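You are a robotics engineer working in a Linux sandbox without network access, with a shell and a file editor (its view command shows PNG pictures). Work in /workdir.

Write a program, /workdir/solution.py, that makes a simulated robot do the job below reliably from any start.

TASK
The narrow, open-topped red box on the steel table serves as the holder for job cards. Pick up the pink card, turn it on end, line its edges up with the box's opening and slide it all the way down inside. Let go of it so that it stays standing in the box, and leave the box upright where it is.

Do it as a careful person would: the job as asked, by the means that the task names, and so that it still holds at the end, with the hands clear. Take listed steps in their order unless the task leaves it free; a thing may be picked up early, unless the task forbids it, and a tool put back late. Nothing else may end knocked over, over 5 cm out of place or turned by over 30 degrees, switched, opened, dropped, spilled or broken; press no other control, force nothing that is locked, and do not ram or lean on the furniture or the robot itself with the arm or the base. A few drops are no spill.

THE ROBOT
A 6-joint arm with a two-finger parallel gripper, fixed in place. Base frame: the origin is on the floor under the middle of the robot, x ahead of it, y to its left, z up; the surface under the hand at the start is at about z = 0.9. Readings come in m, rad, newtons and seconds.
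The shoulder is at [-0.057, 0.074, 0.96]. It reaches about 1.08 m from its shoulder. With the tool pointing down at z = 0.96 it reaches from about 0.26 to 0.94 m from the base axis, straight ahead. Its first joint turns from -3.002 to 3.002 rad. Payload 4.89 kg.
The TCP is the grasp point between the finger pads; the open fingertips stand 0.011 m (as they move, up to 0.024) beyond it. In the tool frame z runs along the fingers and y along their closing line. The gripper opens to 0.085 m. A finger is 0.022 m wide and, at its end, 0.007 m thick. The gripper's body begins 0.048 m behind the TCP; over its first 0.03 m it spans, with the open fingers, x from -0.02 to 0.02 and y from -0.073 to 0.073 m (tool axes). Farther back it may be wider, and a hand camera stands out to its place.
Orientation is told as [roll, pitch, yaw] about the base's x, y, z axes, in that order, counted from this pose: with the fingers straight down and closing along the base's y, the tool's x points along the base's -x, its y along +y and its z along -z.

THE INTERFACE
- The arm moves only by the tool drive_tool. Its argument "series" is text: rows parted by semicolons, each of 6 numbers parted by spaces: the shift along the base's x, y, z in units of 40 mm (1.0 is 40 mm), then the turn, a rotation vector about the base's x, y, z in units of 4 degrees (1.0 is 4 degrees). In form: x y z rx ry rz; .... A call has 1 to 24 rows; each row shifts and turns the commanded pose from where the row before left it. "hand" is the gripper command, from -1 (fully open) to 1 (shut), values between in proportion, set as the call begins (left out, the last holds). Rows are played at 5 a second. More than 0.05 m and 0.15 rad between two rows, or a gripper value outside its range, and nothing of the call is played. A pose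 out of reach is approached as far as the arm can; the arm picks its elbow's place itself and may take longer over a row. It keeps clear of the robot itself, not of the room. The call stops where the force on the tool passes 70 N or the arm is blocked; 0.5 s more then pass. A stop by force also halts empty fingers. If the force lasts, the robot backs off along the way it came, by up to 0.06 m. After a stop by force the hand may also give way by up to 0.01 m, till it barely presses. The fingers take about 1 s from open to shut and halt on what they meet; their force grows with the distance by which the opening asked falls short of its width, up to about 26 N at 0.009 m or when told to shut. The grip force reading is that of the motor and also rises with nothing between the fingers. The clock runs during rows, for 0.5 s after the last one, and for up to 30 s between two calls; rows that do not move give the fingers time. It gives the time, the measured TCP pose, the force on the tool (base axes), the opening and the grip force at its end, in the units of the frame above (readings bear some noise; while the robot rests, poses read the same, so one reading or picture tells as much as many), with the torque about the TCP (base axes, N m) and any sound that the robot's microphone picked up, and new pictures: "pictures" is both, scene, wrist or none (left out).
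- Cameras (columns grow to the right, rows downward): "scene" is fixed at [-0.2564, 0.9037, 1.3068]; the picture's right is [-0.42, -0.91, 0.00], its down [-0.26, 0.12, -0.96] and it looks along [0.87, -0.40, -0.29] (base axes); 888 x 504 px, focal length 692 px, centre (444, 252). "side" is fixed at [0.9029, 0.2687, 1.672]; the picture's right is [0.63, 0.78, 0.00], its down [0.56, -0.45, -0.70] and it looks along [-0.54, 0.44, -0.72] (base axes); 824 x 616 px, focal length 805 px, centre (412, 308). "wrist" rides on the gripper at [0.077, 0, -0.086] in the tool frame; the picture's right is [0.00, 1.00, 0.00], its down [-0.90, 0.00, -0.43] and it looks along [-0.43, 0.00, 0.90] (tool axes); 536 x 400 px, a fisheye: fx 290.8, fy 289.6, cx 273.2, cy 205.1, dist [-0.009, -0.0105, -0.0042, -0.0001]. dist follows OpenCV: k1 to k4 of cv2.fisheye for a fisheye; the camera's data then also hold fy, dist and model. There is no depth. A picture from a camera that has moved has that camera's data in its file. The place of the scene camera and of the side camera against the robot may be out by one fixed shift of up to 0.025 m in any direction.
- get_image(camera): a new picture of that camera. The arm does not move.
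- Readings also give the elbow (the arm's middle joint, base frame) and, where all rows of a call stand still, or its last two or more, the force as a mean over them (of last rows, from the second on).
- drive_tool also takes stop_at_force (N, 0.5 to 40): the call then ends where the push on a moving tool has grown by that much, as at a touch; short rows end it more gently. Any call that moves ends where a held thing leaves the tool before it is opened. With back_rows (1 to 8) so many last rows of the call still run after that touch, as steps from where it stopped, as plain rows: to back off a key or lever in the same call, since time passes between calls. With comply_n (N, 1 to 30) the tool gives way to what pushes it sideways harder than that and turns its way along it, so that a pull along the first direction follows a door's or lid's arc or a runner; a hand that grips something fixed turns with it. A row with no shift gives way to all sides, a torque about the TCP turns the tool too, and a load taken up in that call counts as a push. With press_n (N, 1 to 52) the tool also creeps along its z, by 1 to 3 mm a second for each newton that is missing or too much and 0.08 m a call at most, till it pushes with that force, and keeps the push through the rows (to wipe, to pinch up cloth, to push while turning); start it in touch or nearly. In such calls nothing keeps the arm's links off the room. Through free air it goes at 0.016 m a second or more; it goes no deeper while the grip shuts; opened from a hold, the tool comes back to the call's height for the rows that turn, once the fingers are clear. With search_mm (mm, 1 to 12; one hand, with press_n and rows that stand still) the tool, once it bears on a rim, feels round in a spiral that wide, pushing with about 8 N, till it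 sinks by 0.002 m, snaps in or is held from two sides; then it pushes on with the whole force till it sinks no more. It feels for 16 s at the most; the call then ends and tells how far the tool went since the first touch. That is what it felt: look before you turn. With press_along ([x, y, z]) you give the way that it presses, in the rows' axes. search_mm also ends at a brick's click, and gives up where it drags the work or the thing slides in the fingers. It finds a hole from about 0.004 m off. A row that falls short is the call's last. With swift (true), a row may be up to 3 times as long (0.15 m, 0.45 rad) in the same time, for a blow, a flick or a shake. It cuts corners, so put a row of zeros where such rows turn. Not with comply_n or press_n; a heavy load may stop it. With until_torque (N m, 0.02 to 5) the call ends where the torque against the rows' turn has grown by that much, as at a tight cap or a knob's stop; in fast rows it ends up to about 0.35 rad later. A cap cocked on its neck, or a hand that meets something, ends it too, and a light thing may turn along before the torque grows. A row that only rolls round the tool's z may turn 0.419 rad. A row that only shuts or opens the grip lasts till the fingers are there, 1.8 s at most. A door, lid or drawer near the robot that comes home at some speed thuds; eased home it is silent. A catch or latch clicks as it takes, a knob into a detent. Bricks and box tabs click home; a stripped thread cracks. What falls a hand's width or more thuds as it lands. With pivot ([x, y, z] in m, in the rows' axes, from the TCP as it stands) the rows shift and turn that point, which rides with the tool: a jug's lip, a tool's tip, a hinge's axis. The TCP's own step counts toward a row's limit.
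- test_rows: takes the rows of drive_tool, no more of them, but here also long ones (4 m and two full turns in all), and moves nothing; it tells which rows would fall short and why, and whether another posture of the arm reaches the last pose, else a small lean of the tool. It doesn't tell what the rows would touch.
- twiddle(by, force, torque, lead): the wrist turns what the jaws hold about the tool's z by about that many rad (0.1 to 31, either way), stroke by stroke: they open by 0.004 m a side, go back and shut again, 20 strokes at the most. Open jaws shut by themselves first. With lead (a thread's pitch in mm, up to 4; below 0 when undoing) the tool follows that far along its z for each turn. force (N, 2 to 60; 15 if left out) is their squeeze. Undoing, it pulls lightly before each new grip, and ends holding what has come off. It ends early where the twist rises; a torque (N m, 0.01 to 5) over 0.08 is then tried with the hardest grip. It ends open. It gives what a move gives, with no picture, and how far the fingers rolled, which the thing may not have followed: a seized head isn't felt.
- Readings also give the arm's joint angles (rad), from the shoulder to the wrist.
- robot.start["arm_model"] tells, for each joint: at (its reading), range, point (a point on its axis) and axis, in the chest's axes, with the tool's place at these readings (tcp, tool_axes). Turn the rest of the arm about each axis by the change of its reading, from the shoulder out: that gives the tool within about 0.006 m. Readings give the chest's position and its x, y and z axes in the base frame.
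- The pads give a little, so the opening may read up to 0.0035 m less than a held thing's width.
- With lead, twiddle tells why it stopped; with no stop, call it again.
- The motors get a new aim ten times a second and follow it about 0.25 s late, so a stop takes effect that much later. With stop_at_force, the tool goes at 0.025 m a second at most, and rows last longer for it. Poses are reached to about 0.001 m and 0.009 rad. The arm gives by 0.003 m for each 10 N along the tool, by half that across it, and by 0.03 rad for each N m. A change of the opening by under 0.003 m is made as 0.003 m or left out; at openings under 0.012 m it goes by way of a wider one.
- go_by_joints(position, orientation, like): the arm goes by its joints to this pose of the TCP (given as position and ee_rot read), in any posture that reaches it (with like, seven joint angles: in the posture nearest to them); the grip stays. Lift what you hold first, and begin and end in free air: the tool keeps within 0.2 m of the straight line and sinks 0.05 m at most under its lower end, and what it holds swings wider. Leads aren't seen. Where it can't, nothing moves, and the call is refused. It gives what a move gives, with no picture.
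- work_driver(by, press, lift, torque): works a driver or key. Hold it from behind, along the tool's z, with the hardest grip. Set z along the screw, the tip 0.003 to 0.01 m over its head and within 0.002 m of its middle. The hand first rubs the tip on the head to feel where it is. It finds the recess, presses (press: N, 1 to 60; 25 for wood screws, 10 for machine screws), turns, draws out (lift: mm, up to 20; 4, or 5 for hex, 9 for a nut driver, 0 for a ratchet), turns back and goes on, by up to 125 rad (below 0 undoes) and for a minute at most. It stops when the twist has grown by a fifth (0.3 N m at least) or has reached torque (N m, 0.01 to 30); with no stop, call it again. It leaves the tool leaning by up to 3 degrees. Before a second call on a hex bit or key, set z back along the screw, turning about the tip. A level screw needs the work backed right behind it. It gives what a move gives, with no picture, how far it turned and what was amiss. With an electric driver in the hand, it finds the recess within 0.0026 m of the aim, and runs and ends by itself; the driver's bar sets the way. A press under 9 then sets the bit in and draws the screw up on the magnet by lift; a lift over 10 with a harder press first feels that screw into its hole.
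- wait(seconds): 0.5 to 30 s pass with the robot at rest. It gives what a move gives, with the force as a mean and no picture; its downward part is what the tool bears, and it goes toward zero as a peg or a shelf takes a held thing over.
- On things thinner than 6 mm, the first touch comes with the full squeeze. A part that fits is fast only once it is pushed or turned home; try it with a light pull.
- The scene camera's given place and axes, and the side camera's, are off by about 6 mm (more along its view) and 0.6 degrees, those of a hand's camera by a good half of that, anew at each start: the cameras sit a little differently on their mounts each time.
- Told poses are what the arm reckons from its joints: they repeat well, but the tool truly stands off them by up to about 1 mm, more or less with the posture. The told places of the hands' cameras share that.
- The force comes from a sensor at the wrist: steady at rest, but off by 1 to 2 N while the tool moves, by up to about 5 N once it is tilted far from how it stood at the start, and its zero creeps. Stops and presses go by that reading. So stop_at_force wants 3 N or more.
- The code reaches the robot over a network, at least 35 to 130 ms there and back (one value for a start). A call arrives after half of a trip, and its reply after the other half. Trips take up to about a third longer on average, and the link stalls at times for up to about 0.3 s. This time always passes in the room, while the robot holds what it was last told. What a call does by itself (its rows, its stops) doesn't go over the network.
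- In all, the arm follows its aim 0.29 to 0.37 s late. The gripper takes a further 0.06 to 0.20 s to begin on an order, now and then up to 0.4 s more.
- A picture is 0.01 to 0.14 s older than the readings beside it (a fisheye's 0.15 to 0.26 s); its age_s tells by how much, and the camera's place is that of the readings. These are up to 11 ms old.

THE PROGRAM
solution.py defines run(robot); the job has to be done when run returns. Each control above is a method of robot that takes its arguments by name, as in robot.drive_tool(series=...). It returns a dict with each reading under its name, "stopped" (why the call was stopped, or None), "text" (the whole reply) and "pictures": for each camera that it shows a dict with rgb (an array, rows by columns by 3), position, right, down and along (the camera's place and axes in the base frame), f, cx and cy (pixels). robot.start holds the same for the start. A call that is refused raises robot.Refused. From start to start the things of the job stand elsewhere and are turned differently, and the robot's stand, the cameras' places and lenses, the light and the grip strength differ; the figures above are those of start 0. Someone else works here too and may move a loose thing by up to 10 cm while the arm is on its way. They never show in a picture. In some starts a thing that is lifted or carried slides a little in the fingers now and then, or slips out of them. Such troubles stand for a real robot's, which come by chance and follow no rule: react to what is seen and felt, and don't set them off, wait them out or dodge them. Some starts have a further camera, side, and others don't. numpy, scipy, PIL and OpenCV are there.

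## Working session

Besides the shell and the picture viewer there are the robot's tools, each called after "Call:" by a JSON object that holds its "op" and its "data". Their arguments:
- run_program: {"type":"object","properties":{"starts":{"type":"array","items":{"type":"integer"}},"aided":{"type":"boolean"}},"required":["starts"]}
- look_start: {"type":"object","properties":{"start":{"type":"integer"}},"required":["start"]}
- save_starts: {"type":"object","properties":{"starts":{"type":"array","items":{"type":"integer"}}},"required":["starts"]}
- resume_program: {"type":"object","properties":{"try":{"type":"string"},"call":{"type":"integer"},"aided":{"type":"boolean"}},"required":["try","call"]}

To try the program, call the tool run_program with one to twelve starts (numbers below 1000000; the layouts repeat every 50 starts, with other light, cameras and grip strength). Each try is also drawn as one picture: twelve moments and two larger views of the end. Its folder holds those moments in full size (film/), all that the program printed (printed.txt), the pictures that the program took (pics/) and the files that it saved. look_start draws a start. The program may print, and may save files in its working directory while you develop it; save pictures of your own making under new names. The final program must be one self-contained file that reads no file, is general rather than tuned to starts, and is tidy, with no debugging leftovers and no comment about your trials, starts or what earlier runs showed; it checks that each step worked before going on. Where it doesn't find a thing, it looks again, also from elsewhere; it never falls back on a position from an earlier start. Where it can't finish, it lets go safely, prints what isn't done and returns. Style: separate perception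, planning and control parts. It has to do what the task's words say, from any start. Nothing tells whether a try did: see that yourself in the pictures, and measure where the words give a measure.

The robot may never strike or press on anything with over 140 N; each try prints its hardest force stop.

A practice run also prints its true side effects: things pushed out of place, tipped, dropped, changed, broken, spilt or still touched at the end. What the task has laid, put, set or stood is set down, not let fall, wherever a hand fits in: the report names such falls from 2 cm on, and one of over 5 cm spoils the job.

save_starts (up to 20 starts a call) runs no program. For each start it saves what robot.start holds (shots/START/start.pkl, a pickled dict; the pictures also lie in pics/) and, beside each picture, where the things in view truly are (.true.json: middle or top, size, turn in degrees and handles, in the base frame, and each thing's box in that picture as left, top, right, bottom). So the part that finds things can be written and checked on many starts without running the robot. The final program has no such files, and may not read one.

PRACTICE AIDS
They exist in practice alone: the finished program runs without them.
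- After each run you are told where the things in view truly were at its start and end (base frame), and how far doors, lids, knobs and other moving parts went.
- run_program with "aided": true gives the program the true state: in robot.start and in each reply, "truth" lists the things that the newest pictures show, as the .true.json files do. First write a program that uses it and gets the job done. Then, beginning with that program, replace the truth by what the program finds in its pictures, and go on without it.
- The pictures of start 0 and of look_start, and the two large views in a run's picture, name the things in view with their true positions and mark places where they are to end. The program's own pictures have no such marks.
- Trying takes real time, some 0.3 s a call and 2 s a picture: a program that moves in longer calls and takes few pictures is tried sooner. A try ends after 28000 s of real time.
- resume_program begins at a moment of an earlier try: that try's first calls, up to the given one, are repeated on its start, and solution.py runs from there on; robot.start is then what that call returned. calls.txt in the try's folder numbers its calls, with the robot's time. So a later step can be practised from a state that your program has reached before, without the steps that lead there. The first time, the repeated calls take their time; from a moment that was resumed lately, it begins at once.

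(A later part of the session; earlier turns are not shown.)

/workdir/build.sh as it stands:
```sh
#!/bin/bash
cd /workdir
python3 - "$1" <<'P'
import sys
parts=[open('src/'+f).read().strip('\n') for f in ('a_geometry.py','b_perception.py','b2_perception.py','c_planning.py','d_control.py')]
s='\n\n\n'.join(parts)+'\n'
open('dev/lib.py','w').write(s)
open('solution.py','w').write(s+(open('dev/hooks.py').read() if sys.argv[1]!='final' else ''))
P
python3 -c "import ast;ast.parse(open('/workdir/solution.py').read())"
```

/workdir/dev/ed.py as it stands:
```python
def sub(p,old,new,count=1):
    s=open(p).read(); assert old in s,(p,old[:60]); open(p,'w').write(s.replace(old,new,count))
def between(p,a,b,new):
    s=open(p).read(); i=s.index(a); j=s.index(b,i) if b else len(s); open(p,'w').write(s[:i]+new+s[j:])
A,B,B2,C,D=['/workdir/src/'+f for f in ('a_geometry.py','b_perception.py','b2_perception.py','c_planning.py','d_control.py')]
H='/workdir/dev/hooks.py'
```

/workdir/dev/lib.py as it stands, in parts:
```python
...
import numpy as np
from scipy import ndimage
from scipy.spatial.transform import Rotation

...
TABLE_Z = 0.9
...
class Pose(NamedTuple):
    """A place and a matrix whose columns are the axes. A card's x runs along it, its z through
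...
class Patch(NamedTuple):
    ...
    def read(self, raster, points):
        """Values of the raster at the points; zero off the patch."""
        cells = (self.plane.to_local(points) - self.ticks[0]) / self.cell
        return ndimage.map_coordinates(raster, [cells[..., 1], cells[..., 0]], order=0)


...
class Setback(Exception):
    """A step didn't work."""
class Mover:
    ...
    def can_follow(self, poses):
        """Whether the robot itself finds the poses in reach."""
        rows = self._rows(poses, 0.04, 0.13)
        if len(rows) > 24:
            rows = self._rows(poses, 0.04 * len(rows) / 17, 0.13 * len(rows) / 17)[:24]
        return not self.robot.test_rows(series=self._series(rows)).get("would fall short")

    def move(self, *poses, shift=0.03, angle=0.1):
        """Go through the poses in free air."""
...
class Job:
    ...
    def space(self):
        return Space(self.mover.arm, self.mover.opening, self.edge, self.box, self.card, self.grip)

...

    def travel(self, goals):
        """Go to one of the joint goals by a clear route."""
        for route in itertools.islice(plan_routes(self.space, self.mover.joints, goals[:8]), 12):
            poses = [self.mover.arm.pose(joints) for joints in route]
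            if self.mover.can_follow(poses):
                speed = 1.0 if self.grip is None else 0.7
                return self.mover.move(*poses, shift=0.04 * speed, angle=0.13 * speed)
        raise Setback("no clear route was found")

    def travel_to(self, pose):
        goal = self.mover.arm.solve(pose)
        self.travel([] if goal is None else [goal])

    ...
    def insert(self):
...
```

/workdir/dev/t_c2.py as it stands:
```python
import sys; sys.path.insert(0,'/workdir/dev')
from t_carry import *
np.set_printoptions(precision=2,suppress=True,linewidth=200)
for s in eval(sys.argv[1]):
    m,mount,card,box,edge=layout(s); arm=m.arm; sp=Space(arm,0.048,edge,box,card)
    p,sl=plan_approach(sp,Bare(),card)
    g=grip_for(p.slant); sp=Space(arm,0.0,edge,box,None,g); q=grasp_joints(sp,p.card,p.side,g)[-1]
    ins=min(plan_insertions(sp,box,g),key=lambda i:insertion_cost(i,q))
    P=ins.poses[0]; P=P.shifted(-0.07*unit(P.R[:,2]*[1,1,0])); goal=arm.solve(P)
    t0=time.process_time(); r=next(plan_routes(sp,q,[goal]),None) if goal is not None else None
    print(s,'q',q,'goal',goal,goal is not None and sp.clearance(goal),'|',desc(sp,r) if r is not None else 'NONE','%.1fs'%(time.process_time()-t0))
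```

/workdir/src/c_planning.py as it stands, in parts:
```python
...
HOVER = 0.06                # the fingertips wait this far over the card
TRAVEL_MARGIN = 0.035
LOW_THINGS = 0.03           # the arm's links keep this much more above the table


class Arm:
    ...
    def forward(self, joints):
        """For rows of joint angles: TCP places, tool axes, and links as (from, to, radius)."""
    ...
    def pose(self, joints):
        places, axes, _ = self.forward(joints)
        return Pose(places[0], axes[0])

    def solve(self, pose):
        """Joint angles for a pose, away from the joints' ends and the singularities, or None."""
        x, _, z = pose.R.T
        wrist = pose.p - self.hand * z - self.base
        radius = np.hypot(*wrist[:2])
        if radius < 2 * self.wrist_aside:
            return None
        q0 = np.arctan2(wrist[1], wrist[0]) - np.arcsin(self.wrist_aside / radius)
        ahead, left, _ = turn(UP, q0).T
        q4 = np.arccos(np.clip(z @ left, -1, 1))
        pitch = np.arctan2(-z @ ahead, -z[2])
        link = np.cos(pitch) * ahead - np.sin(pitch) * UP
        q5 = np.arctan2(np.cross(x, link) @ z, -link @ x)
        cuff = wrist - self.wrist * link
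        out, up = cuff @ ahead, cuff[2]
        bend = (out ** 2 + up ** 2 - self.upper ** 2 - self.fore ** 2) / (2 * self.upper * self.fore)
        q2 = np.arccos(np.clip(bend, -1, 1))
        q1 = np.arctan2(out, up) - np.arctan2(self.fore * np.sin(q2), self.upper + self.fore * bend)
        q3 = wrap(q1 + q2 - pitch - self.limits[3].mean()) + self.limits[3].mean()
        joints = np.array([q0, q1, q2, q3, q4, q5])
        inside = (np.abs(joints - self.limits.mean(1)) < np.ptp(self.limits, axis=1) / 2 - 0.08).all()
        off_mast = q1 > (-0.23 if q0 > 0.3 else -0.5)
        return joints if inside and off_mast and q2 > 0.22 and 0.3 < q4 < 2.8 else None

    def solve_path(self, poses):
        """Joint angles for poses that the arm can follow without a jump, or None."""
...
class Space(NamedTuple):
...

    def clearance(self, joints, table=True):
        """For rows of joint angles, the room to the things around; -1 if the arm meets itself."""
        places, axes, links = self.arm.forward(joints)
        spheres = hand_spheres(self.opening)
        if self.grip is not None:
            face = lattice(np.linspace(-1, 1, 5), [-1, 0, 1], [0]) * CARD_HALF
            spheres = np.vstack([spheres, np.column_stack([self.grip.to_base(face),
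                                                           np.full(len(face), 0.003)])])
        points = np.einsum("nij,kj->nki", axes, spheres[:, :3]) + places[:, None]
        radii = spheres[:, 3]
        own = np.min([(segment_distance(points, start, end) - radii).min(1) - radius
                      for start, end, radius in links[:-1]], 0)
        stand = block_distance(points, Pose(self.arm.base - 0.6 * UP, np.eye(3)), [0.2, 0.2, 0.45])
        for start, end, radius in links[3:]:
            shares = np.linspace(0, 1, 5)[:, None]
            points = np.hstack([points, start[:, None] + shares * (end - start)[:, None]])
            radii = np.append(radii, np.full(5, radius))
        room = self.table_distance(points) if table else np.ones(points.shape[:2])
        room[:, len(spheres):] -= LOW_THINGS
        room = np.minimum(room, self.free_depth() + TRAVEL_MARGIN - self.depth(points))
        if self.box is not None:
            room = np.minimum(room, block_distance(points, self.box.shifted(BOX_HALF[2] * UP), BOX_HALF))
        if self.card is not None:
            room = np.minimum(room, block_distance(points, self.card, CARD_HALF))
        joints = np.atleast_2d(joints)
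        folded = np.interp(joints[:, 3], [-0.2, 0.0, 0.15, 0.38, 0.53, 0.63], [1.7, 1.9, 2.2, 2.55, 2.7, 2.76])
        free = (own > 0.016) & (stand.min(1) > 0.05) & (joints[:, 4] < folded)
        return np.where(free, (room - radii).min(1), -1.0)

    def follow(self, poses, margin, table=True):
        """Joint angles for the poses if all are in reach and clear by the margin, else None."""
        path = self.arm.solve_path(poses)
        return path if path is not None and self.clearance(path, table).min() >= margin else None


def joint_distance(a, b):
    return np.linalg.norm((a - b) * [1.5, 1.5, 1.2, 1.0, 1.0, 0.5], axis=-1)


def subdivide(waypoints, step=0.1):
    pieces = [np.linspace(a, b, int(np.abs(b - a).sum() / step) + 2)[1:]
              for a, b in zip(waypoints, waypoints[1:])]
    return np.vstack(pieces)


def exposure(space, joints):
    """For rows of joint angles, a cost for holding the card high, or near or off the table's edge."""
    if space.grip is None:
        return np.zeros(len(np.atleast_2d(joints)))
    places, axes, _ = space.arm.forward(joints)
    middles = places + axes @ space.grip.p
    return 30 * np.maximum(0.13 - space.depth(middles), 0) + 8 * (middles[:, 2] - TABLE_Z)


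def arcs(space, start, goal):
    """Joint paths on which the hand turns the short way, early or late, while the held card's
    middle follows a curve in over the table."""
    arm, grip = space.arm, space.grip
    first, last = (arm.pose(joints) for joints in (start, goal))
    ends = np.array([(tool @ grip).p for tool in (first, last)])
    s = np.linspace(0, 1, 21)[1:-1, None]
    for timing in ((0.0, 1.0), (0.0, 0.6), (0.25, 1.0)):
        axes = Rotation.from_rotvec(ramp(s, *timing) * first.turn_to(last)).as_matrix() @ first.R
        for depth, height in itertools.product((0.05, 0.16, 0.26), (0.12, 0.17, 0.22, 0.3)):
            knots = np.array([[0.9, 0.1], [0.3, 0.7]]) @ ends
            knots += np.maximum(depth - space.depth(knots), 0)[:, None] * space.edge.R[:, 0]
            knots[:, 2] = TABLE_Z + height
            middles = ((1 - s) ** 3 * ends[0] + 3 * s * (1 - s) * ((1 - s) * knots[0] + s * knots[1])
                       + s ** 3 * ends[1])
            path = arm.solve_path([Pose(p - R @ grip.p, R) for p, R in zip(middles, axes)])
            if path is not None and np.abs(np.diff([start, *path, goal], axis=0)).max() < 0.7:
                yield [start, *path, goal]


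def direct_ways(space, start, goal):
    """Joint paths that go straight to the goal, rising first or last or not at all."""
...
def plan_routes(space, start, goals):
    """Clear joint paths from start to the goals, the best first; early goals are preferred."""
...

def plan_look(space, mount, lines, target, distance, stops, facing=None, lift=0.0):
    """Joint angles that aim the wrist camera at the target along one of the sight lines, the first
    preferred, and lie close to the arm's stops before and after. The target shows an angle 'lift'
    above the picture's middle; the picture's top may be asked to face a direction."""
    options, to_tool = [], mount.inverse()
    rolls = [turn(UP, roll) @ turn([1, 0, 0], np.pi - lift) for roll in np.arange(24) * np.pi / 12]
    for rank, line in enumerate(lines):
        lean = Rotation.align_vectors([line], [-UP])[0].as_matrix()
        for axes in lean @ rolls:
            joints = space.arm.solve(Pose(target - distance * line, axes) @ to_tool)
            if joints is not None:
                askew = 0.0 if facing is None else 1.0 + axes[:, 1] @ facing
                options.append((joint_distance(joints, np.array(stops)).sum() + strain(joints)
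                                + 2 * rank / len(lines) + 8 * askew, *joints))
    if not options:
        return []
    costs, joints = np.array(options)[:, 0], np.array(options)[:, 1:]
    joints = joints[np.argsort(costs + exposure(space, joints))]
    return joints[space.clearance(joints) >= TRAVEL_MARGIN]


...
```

```bash
cd /workdir && cat > /tmp/e1.py <<'E'
import sys; sys.path.insert(0,'/workdir/dev')
from ed import *
between(C,'def arcs(','def direct_ways','''def arcs(space, start, goal):
    """Joint paths on which the held card's middle follows a curve in over the table, while the
    hand turns as on the direct path, or with the wrist unfolded on the way."""
    arm, grip = space.arm, space.grip
    ends = np.array([(arm.pose(joints) @ grip).p for joints in (start, goal)])
    s = np.linspace(0, 1, 25)[1:-1, None]
    for unfold in (0.0, 0.3, 0.6):
        turning = start + s * (goal - start)
        turning[:, 4:5] += unfold * np.sin(np.pi * s ** 0.7) * (np.pi / 2 - turning[:, 4:5])
        _, axes, _ = arm.forward(turning)
        for depth, height in itertools.product((0.05, 0.16, 0.26), (0.11, 0.16, 0.22, 0.3)):
            knots = np.array([[0.9, 0.1], [0.3, 0.7]]) @ ends
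            knots += np.maximum(depth - space.depth(knots), 0)[:, None] * space.edge.R[:, 0]
            knots[:, 2] = TABLE_Z + np.array([height, max(height, 0.2)])
            middles = ((1 - s) ** 3 * ends[0] + 3 * s * (1 - s) * ((1 - s) * knots[0] + s * knots[1])
                       + s ** 3 * ends[1])
            path = arm.solve_path([Pose(p - R @ grip.p, R) for p, R in zip(middles, axes)])
            if path is not None and np.abs(np.diff([start, *path, goal], axis=0)).max() < 0.7:
                yield [start, *path, goal]


''')
E
python /tmp/e1.py && ./build.sh dev && python dev/t_c2.py "range(30)"
```

```text
0 q [ 1.43  0.82  1.2   0.45  2.53 -1.57] goal [ 0.71  0.79  1.06  2.91  1.28 -0.24] [0.03] | rows 47 out 10 zmax 0.20 dmin 0.02 0.2s
1 q [ 1.38  0.56  1.68  0.67  2.58 -1.57] goal [0.79 0.91 0.3  0.65 2.07 2.6 ] [0.03] | NONE 0.5s
2 q [ 1.43  0.88  1.1   0.41  2.53 -1.57] goal [1.05 0.82 0.92 2.63 1.95 0.67] [0.03] | rows 58 out  5 zmax 0.22 dmin 0.02 0.3s
3 q [ 1.42  0.83  1.18  0.44  2.53 -1.57] goal [0.67 0.65 1.08 2.46 1.51 0.04] [0.03] | rows 48 out  9 zmax 0.20 dmin 0.02 0.1s
4 q [ 1.42  0.78  1.28  0.49  2.54 -1.57] goal [0.77 0.56 1.16 2.17 2.18 0.77] [0.03] | rows 54 out 14 zmax 0.18 dmin 0.02 0.2s
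5 q [ 1.37  0.51  1.76  0.7   2.59 -1.57] goal [1.22 0.05 1.82 2.22 2.23 0.94] [0.03] | rows 49 out 49 zmax 0.26 dmin 0.02 0.2s
6 q [-1.72  0.18  2.27  0.88  0.93  1.57] goal [0.85 0.34 1.54 2.54 1.93 0.53] [0.03] | rows 67 out  6 zmax 0.35 dmin 0.02 0.2s
7 q [ 1.36  0.52  1.75  0.7   2.59 -1.57] goal [0.76 0.75 0.82 1.9  2.24 0.97] [0.03] | rows 56 out  8 zmax 0.18 dmin 0.02 0.2s
8 q [ 1.29  0.54  1.71  0.68  2.67 -1.57] goal [0.67 0.21 1.72 2.64 1.79 0.35] [0.03] | rows 52 out  6 zmax 0.18 dmin 0.02 0.1s
9 q [ 1.31  0.72  1.39  0.54  2.64 -1.57] goal [ 0.79  0.42  1.41  2.39  1.07 -0.75] [0.03] | rows 38 out 18 zmax 0.20 dmin 0.02 0.2s
10 q [-1.71  0.3   2.09  0.83  0.92  1.57] goal [0.52 0.66 0.92 1.63 2.3  1.58] [0.03] | rows 45 out  5 zmax 0.20 dmin 0.02 0.2s
11 q [ 1.38  0.57  1.67  0.66  2.58 -1.57] goal [ 0.93 -0.03  1.98  2.66  1.79  0.14] [0.03] | rows 46 out  7 zmax 0.18 dmin 0.02 0.1s
12 q [ 1.37  0.49  1.79  0.72  2.59 -1.57] goal [ 0.8   0.42  1.44  2.6   1.56 -0.11] [0.03] | rows 43 out  6 zmax 0.20 dmin 0.02 0.2s
13 q [ 1.4   0.68  1.46  0.57  2.56 -1.57] goal [ 0.77  0.46  1.39  2.58  1.5  -0.19] [0.03] | rows 41 out  6 zmax 0.20 dmin 0.02 0.2s
14 q [ 1.41  0.84  1.17  0.44  2.55 -1.57] goal [ 0.77  0.28  1.61  2.48  1.11 -0.68] [0.03] | rows 39 out 14 zmax 0.20 dmin 0.02 0.2s
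15 q [ 1.27  0.49  1.79  0.71  2.69 -1.57] goal [1.2  0.27 1.63 2.53 1.97 0.38] [0.03] | rows 47 out 22 zmax 0.20 dmin 0.01 0.2s
16 q [ 1.43  0.84  1.17  0.44  2.53 -1.57] goal [ 0.52  0.57  1.15  2.17  0.97 -0.97] [0.03] | rows 46 out  8 zmax 0.35 dmin 0.02 0.3s
17 q [ 1.3   0.43  1.89  0.75  2.66 -1.57] goal [1.25 0.53 1.07 1.5  2.3  1.84] [0.03] | rows 57 out 57 zmax 0.18 dmin 0.02 0.2s
18 q [ 1.36  0.67  1.49  0.59  2.6  -1.57] goal [ 0.74  0.82  0.91  2.58  1.1  -0.75] [0.03] | rows 47 out 16 zmax 0.32 dmin 0.02 0.4s
19 q [ 1.39  0.68  1.46  0.57  2.57 -1.57] goal [ 0.76  0.88  0.67  1.7   0.63 -1.82] [0.03] | rows 50 out  9 zmax 0.44 dmin 0.02 0.2s
20 q [ 1.43  0.84  1.17  0.44  2.53 -1.57] goal [0.82 0.84 0.72 1.92 2.3  1.55] [0.03] | NONE 0.5s
21 q [ 1.32  0.75  1.34  0.52  2.63 -1.57] goal [ 0.97  0.46  1.39  2.58  1.62 -0.05] [0.03] | rows 43 out  7 zmax 0.20 dmin 0.02 0.2s
22 q [ 1.39  0.52  1.74  0.69  2.56 -1.57] goal [0.66 0.42 1.3  1.89 2.29 1.43] [0.03] | rows 57 out  7 zmax 0.18 dmin 0.02 0.2s
23 q [ 0.61  0.65  1.52  0.6   2.56 -1.57] goal [0.21 0.81 0.62 1.35 2.3  1.79] [0.03] | rows 57 out 21 zmax 0.18 dmin 0.02 0.2s
24 q [-1.57  0.45  1.86  0.74  0.78  1.57] goal [-0.15  0.25  1.66  2.56  1.2  -0.34] [0.03] | rows 62 out  4 zmax 0.27 dmin 0.03 0.2s
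25 q [ 1.27  0.54  1.71  0.68  2.69 -1.57] goal [1.1  0.3  1.59 2.51 1.99 0.63] [0.03] | rows 50 out  8 zmax 0.20 dmin 0.02 0.2s
26 q [ 1.44  0.82  1.2   0.45  2.52 -1.57] goal [ 0.61  0.39  1.49  2.61  1.47 -0.  ] [0.03] | rows 51 out 13 zmax 0.35 dmin 0.02 0.2s
27 q [ 1.38  0.52  1.75  0.7   2.58 -1.57] goal [0.9  0.39 1.46 2.51 1.93 0.33] [0.03] | rows 47 out  4 zmax 0.18 dmin 0.02 0.1s
28 q [-1.44  0.08  2.38  0.9   0.65  1.57] goal [-0.02  0.26  1.66  2.65  1.43 -0.26] [0.03] | rows 58 out  5 zmax 0.27 dmin 0.02 0.2s
29 q [ 1.37  0.67  1.49  0.58  2.58 -1.57] goal [1.25 0.72 0.72 1.17 2.26 2.09] [0.03] | NONE 0.5s
```

```bash
cd /workdir && cp -r src /tmp/src_bak2 && cat > /tmp/e1.py <<'E'
import sys; sys.path.insert(0,'/workdir/dev')
from ed import *
sub(A,'from scipy import ndimage\n','from scipy import ndimage, optimize\n')
sub(C,'''        inside = (np.abs(joints - self.limits.mean(1)) < np.ptp(self.limits, axis=1) / 2 - 0.08).all()
        off_mast = q1 > (-0.23 if q0 > 0.3 else -0.5)
        return joints if inside and off_mast and q2 > 0.22 and 0.3 < q4 < 2.8 else None
''','''        return joints if self.leeway(joints) > 0 else None

    def leeway(self, joints):
        """How far joint angles lie from the joints' ends, the singularities and a folded arm."""
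        q0, q1, q2, q3, q4, _ = joints.T
        ends = (np.ptp(self.limits, axis=1) / 2 - np.abs(joints - self.limits.mean(1))).min(-1)
        backmost = np.interp(q0, [0.2, 0.4], [-0.5, -0.23])
        folded = np.interp(q3, [-0.2, 0.0, 0.15, 0.38, 0.53, 0.63], [1.7, 1.9, 2.2, 2.55, 2.7, 2.76])
        return np.minimum.reduce([ends - 0.08, q1 - backmost, q2 - 0.22, q4 - 0.3, folded - q4])
''')
sub(C,'''    def clearance(self, joints, table=True):
        """For rows of joint angles, the room to the things around; -1 if the arm meets itself."""
''','''    def rooms(self, joints, table=True):
        """For rows of joint angles: the room to the things around, and to the robot itself."""
''')
between(C,'        joints = np.atleast_2d(joints)\n        folded','    def follow','''        return (room - radii).min(1), np.minimum(own - 0.016, stand.min(1) - 0.05)

    def clearance(self, joints, table=True):
        """The room to the things around; -1 where the arm meets itself."""
        around, own = self.rooms(joints, table)
        return np.where(own > 0, around, -1.0)

''')
between(C,'def joint_distance','def plan_look','''def joint_distance(a, b):
    return np.linalg.norm((a - b) * JOINT_WEIGHTS, axis=-1)


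def subdivide(waypoints, step=0.1):
    pieces = [np.linspace(a, b, int(np.abs(b - a).sum() / step) + 2)[1:]
              for a, b in zip(waypoints, waypoints[1:])]
    return np.vstack(pieces)


def exposure(space, joints):
    """For rows of joint angles, a cost for holding the card high, or near or off the table's edge."""
    if space.grip is None:
        return np.zeros(len(joints))
    places, axes, _ = space.arm.forward(joints)
    middles = places + axes @ space.grip.p
    return 30 * np.maximum(0.15 - space.depth(middles), 0) + 8 * (middles[:, 2] - TABLE_Z)


def plan_route(space, start, goal):
    """A clear joint path from start to goal, or None. The straight one is bent like an elastic
    band until it keeps its margin, which may be smaller near a tight start or goal."""
    arm, count = space.arm, 20
    ends = np.array([start, goal])
    end_places, end_rooms = arm.forward(ends)[0], space.rooms(ends)[0]

    def lack(joints):
        around, own = space.rooms(joints)
        away = np.linalg.norm(arm.forward(joints)[0][:, None] - end_places, axis=-1)
        needed = np.minimum((end_rooms - 0.004 + 0.2 * away).min(1), TRAVEL_MARGIN)
        return np.column_stack([needed - around, -own - 0.002, -0.1 * arm.leeway(joints) - 0.002])

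    def band_cost(flat, stiffness):
        inner = flat.reshape(count, 6)
        probes = (inner + 1e-4 * np.eye(7, 6, -1)[:, None]).reshape(-1, 6)
        local = (stiffness * (np.maximum(lack(probes) + 0.004, 0) ** 2).sum(1)
                 + 2 * exposure(space, probes)).reshape(7, count) / count
        steps = np.diff([start, *inner, goal], axis=0) * JOINT_WEIGHTS
        tension = count / max(joint_distance(start, goal), 0.3)
        slope = (local[1:] - local[0]).T / 1e-4 - 2 * tension * np.diff(steps, axis=0) * JOINT_WEIGHTS
        return local[0].sum() + tension * (steps ** 2).sum(), slope.ravel()

    straight = subdivide(ends)
    if space.grip is None and lack(straight).max() <= 0:
        return straight
    share = np.linspace(0, 1, count + 2)[1:-1, None]
    unfold = np.pi / 2 - ends[:, 4].mean()
    for bow in (np.zeros(6), [0, -0.3, 0, 0, 0.7 * unfold, 0], [0, -0.6, 0.2, 0, 0, 0]):
        flat = (start + share * (goal - start) + np.sin(np.pi * share) * bow).ravel()
        for stiffness in (2e4, 4e5):
            flat = optimize.minimize(band_cost, flat, (stiffness,), "L-BFGS-B", jac=True,
                                     options={"maxfun": 70}).x
        path = subdivide([start, *flat.reshape(count, 6), goal])
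        if lack(path).max() <= 0:
            return path
    return None


''')
sub(C,"TRAVEL_MARGIN = 0.035\n","TRAVEL_MARGIN = 0.035\nJOINT_WEIGHTS = np.array([1.5, 1.5, 1.2, 1.0, 1.0, 0.5])\n")
between(D,'    def travel(self, goals):','    def travel_to','''    def travel(self, goals):
        """Go to the first of the joint goals that a clear route leads to."""
        for goal in goals[:5]:
            route = plan_route(self.space, self.mover.joints, goal)
            poses = [] if route is None else [self.mover.arm.pose(joints) for joints in route]
            if poses and self.mover.can_follow(poses):
                speed = 1.0 if self.grip is None else 0.7
                return self.mover.move(*poses, shift=0.04 * speed, angle=0.13 * speed)
        raise Setback("no clear route was found")

''')
s=open('/workdir/dev/t_c2.py').read()
s=s.replace("next(plan_routes(sp,q,[goal]),None)","plan_route(sp,q,goal)")
open('/workdir/dev/t_c2.py','w').write(s)
E
python /tmp/e1.py && ./build.sh dev && python dev/t_c2.py "range(30)"
```

```text
0 q [ 1.43  0.82  1.2   0.45  2.53 -1.57] goal [ 0.71  0.79  1.06  2.91  1.28 -0.24] [0.03] | NONE 3.5s
1 q [ 1.38  0.56  1.68  0.67  2.58 -1.57] goal [0.79 0.91 0.3  0.65 2.07 2.6 ] [0.03] | NONE 3.2s
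2 q [ 1.43  0.88  1.1   0.41  2.53 -1.57] goal [1.05 0.82 0.92 2.63 1.95 0.67] [0.03] | NONE 3.0s
3 q [ 1.42  0.83  1.18  0.44  2.53 -1.57] goal [0.67 0.65 1.08 2.46 1.51 0.04] [0.03] | NONE 3.2s
4 q [ 1.42  0.78  1.28  0.49  2.54 -1.57] goal [0.77 0.56 1.16 2.17 2.18 0.77] [0.03] | NONE 3.4s
5 q [ 1.37  0.51  1.76  0.7   2.59 -1.57] goal [1.22 0.05 1.82 2.22 2.23 0.94] [0.03] | NONE 3.3s
6 q [-1.72  0.18  2.27  0.88  0.93  1.57] goal [0.85 0.34 1.54 2.54 1.93 0.53] [0.03] | NONE 3.1s
7 q [ 1.36  0.52  1.75  0.7   2.59 -1.57] goal [0.76 0.75 0.82 1.9  2.24 0.97] [0.03] | NONE 3.2s
8 q [ 1.29  0.54  1.71  0.68  2.67 -1.57] goal [0.67 0.21 1.72 2.64 1.79 0.35] [0.03] | NONE 3.4s
9 q [ 1.31  0.72  1.39  0.54  2.64 -1.57] goal [ 0.79  0.42  1.41  2.39  1.07 -0.75] [0.03] | NONE 3.3s
10 q [-1.71  0.3   2.09  0.83  0.92  1.57] goal [0.52 0.66 0.92 1.63 2.3  1.58] [0.03] | NONE 3.4s
11 q [ 1.38  0.57  1.67  0.66  2.58 -1.57] goal [ 0.93 -0.03  1.98  2.66  1.79  0.14] [0.03] | NONE 3.4s
12 q [ 1.37  0.49  1.79  0.72  2.59 -1.57] goal [ 0.8   0.42  1.44  2.6   1.56 -0.11] [0.03] | NONE 3.0s
13 q [ 1.4   0.68  1.46  0.57  2.56 -1.57] goal [ 0.77  0.46  1.39  2.58  1.5  -0.19] [0.03] | NONE 3.4s
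14 q [ 1.41  0.84  1.17  0.44  2.55 -1.57] goal [ 0.77  0.28  1.61  2.48  1.11 -0.68] [0.03] | rows 40 out  2 zmax 0.18 dmin 0.04 2.3s
15 q [ 1.27  0.49  1.79  0.71  2.69 -1.57] goal [1.2  0.27 1.63 2.53 1.97 0.38] [0.03] | NONE 3.2s
16 q [ 1.43  0.84  1.17  0.44  2.53 -1.57] goal [ 0.52  0.57  1.15  2.17  0.97 -0.97] [0.03] | NONE 3.0s
17 q [ 1.3   0.43  1.89  0.75  2.66 -1.57] goal [1.25 0.53 1.07 1.5  2.3  1.84] [0.03] | NONE 3.2s
18 q [ 1.36  0.67  1.49  0.59  2.6  -1.57] goal [ 0.74  0.82  0.91  2.58  1.1  -0.75] [0.03] | NONE 3.3s
19 q [ 1.39  0.68  1.46  0.57  2.57 -1.57] goal [ 0.76  0.88  0.67  1.7   0.63 -1.82] [0.03] | NONE 3.4s
20 q [ 1.43  0.84  1.17  0.44  2.53 -1.57] goal [0.82 0.84 0.72 1.92 2.3  1.55] [0.03] | NONE 3.1s
21 q [ 1.32  0.75  1.34  0.52  2.63 -1.57] goal [ 0.97  0.46  1.39  2.58  1.62 -0.05] [0.03] | NONE 3.3s
22 q [ 1.39  0.52  1.74  0.69  2.56 -1.57] goal [0.66 0.42 1.3  1.89 2.29 1.43] [0.03] | NONE 3.3s
23 q [ 0.61  0.65  1.52  0.6   2.56 -1.57] goal [0.21 0.81 0.62 1.35 2.3  1.79] [0.03] | NONE 3.2s
24 q [-1.57  0.45  1.86  0.74  0.78  1.57] goal [-0.15  0.25  1.66  2.56  1.2  -0.34] [0.03] | NONE 3.4s
25 q [ 1.27  0.54  1.71  0.68  2.69 -1.57] goal [1.1  0.3  1.59 2.51 1.99 0.63] [0.03] | NONE 2.9s
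26 q [ 1.44  0.82  1.2   0.45  2.52 -1.57] goal [ 0.61  0.39  1.49  2.61  1.47 -0.  ] [0.03] | NONE 3.1s
27 q [ 1.38  0.52  1.75  0.7   2.58 -1.57] goal [0.9  0.39 1.46 2.51 1.93 0.33] [0.03] | NONE 3.2s
28 q [-1.44  0.08  2.38  0.9   0.65  1.57] goal [-0.02  0.26  1.66  2.65  1.43 -0.26] [0.03] | NONE 3.1s
29 q [ 1.37  0.67  1.49  0.58  2.58 -1.57] goal [1.25 0.72 0.72 1.17 2.26 2.09] [0.03] | rows 60 out  4 zmax 0.19 dmin 0.03 1.0s
```

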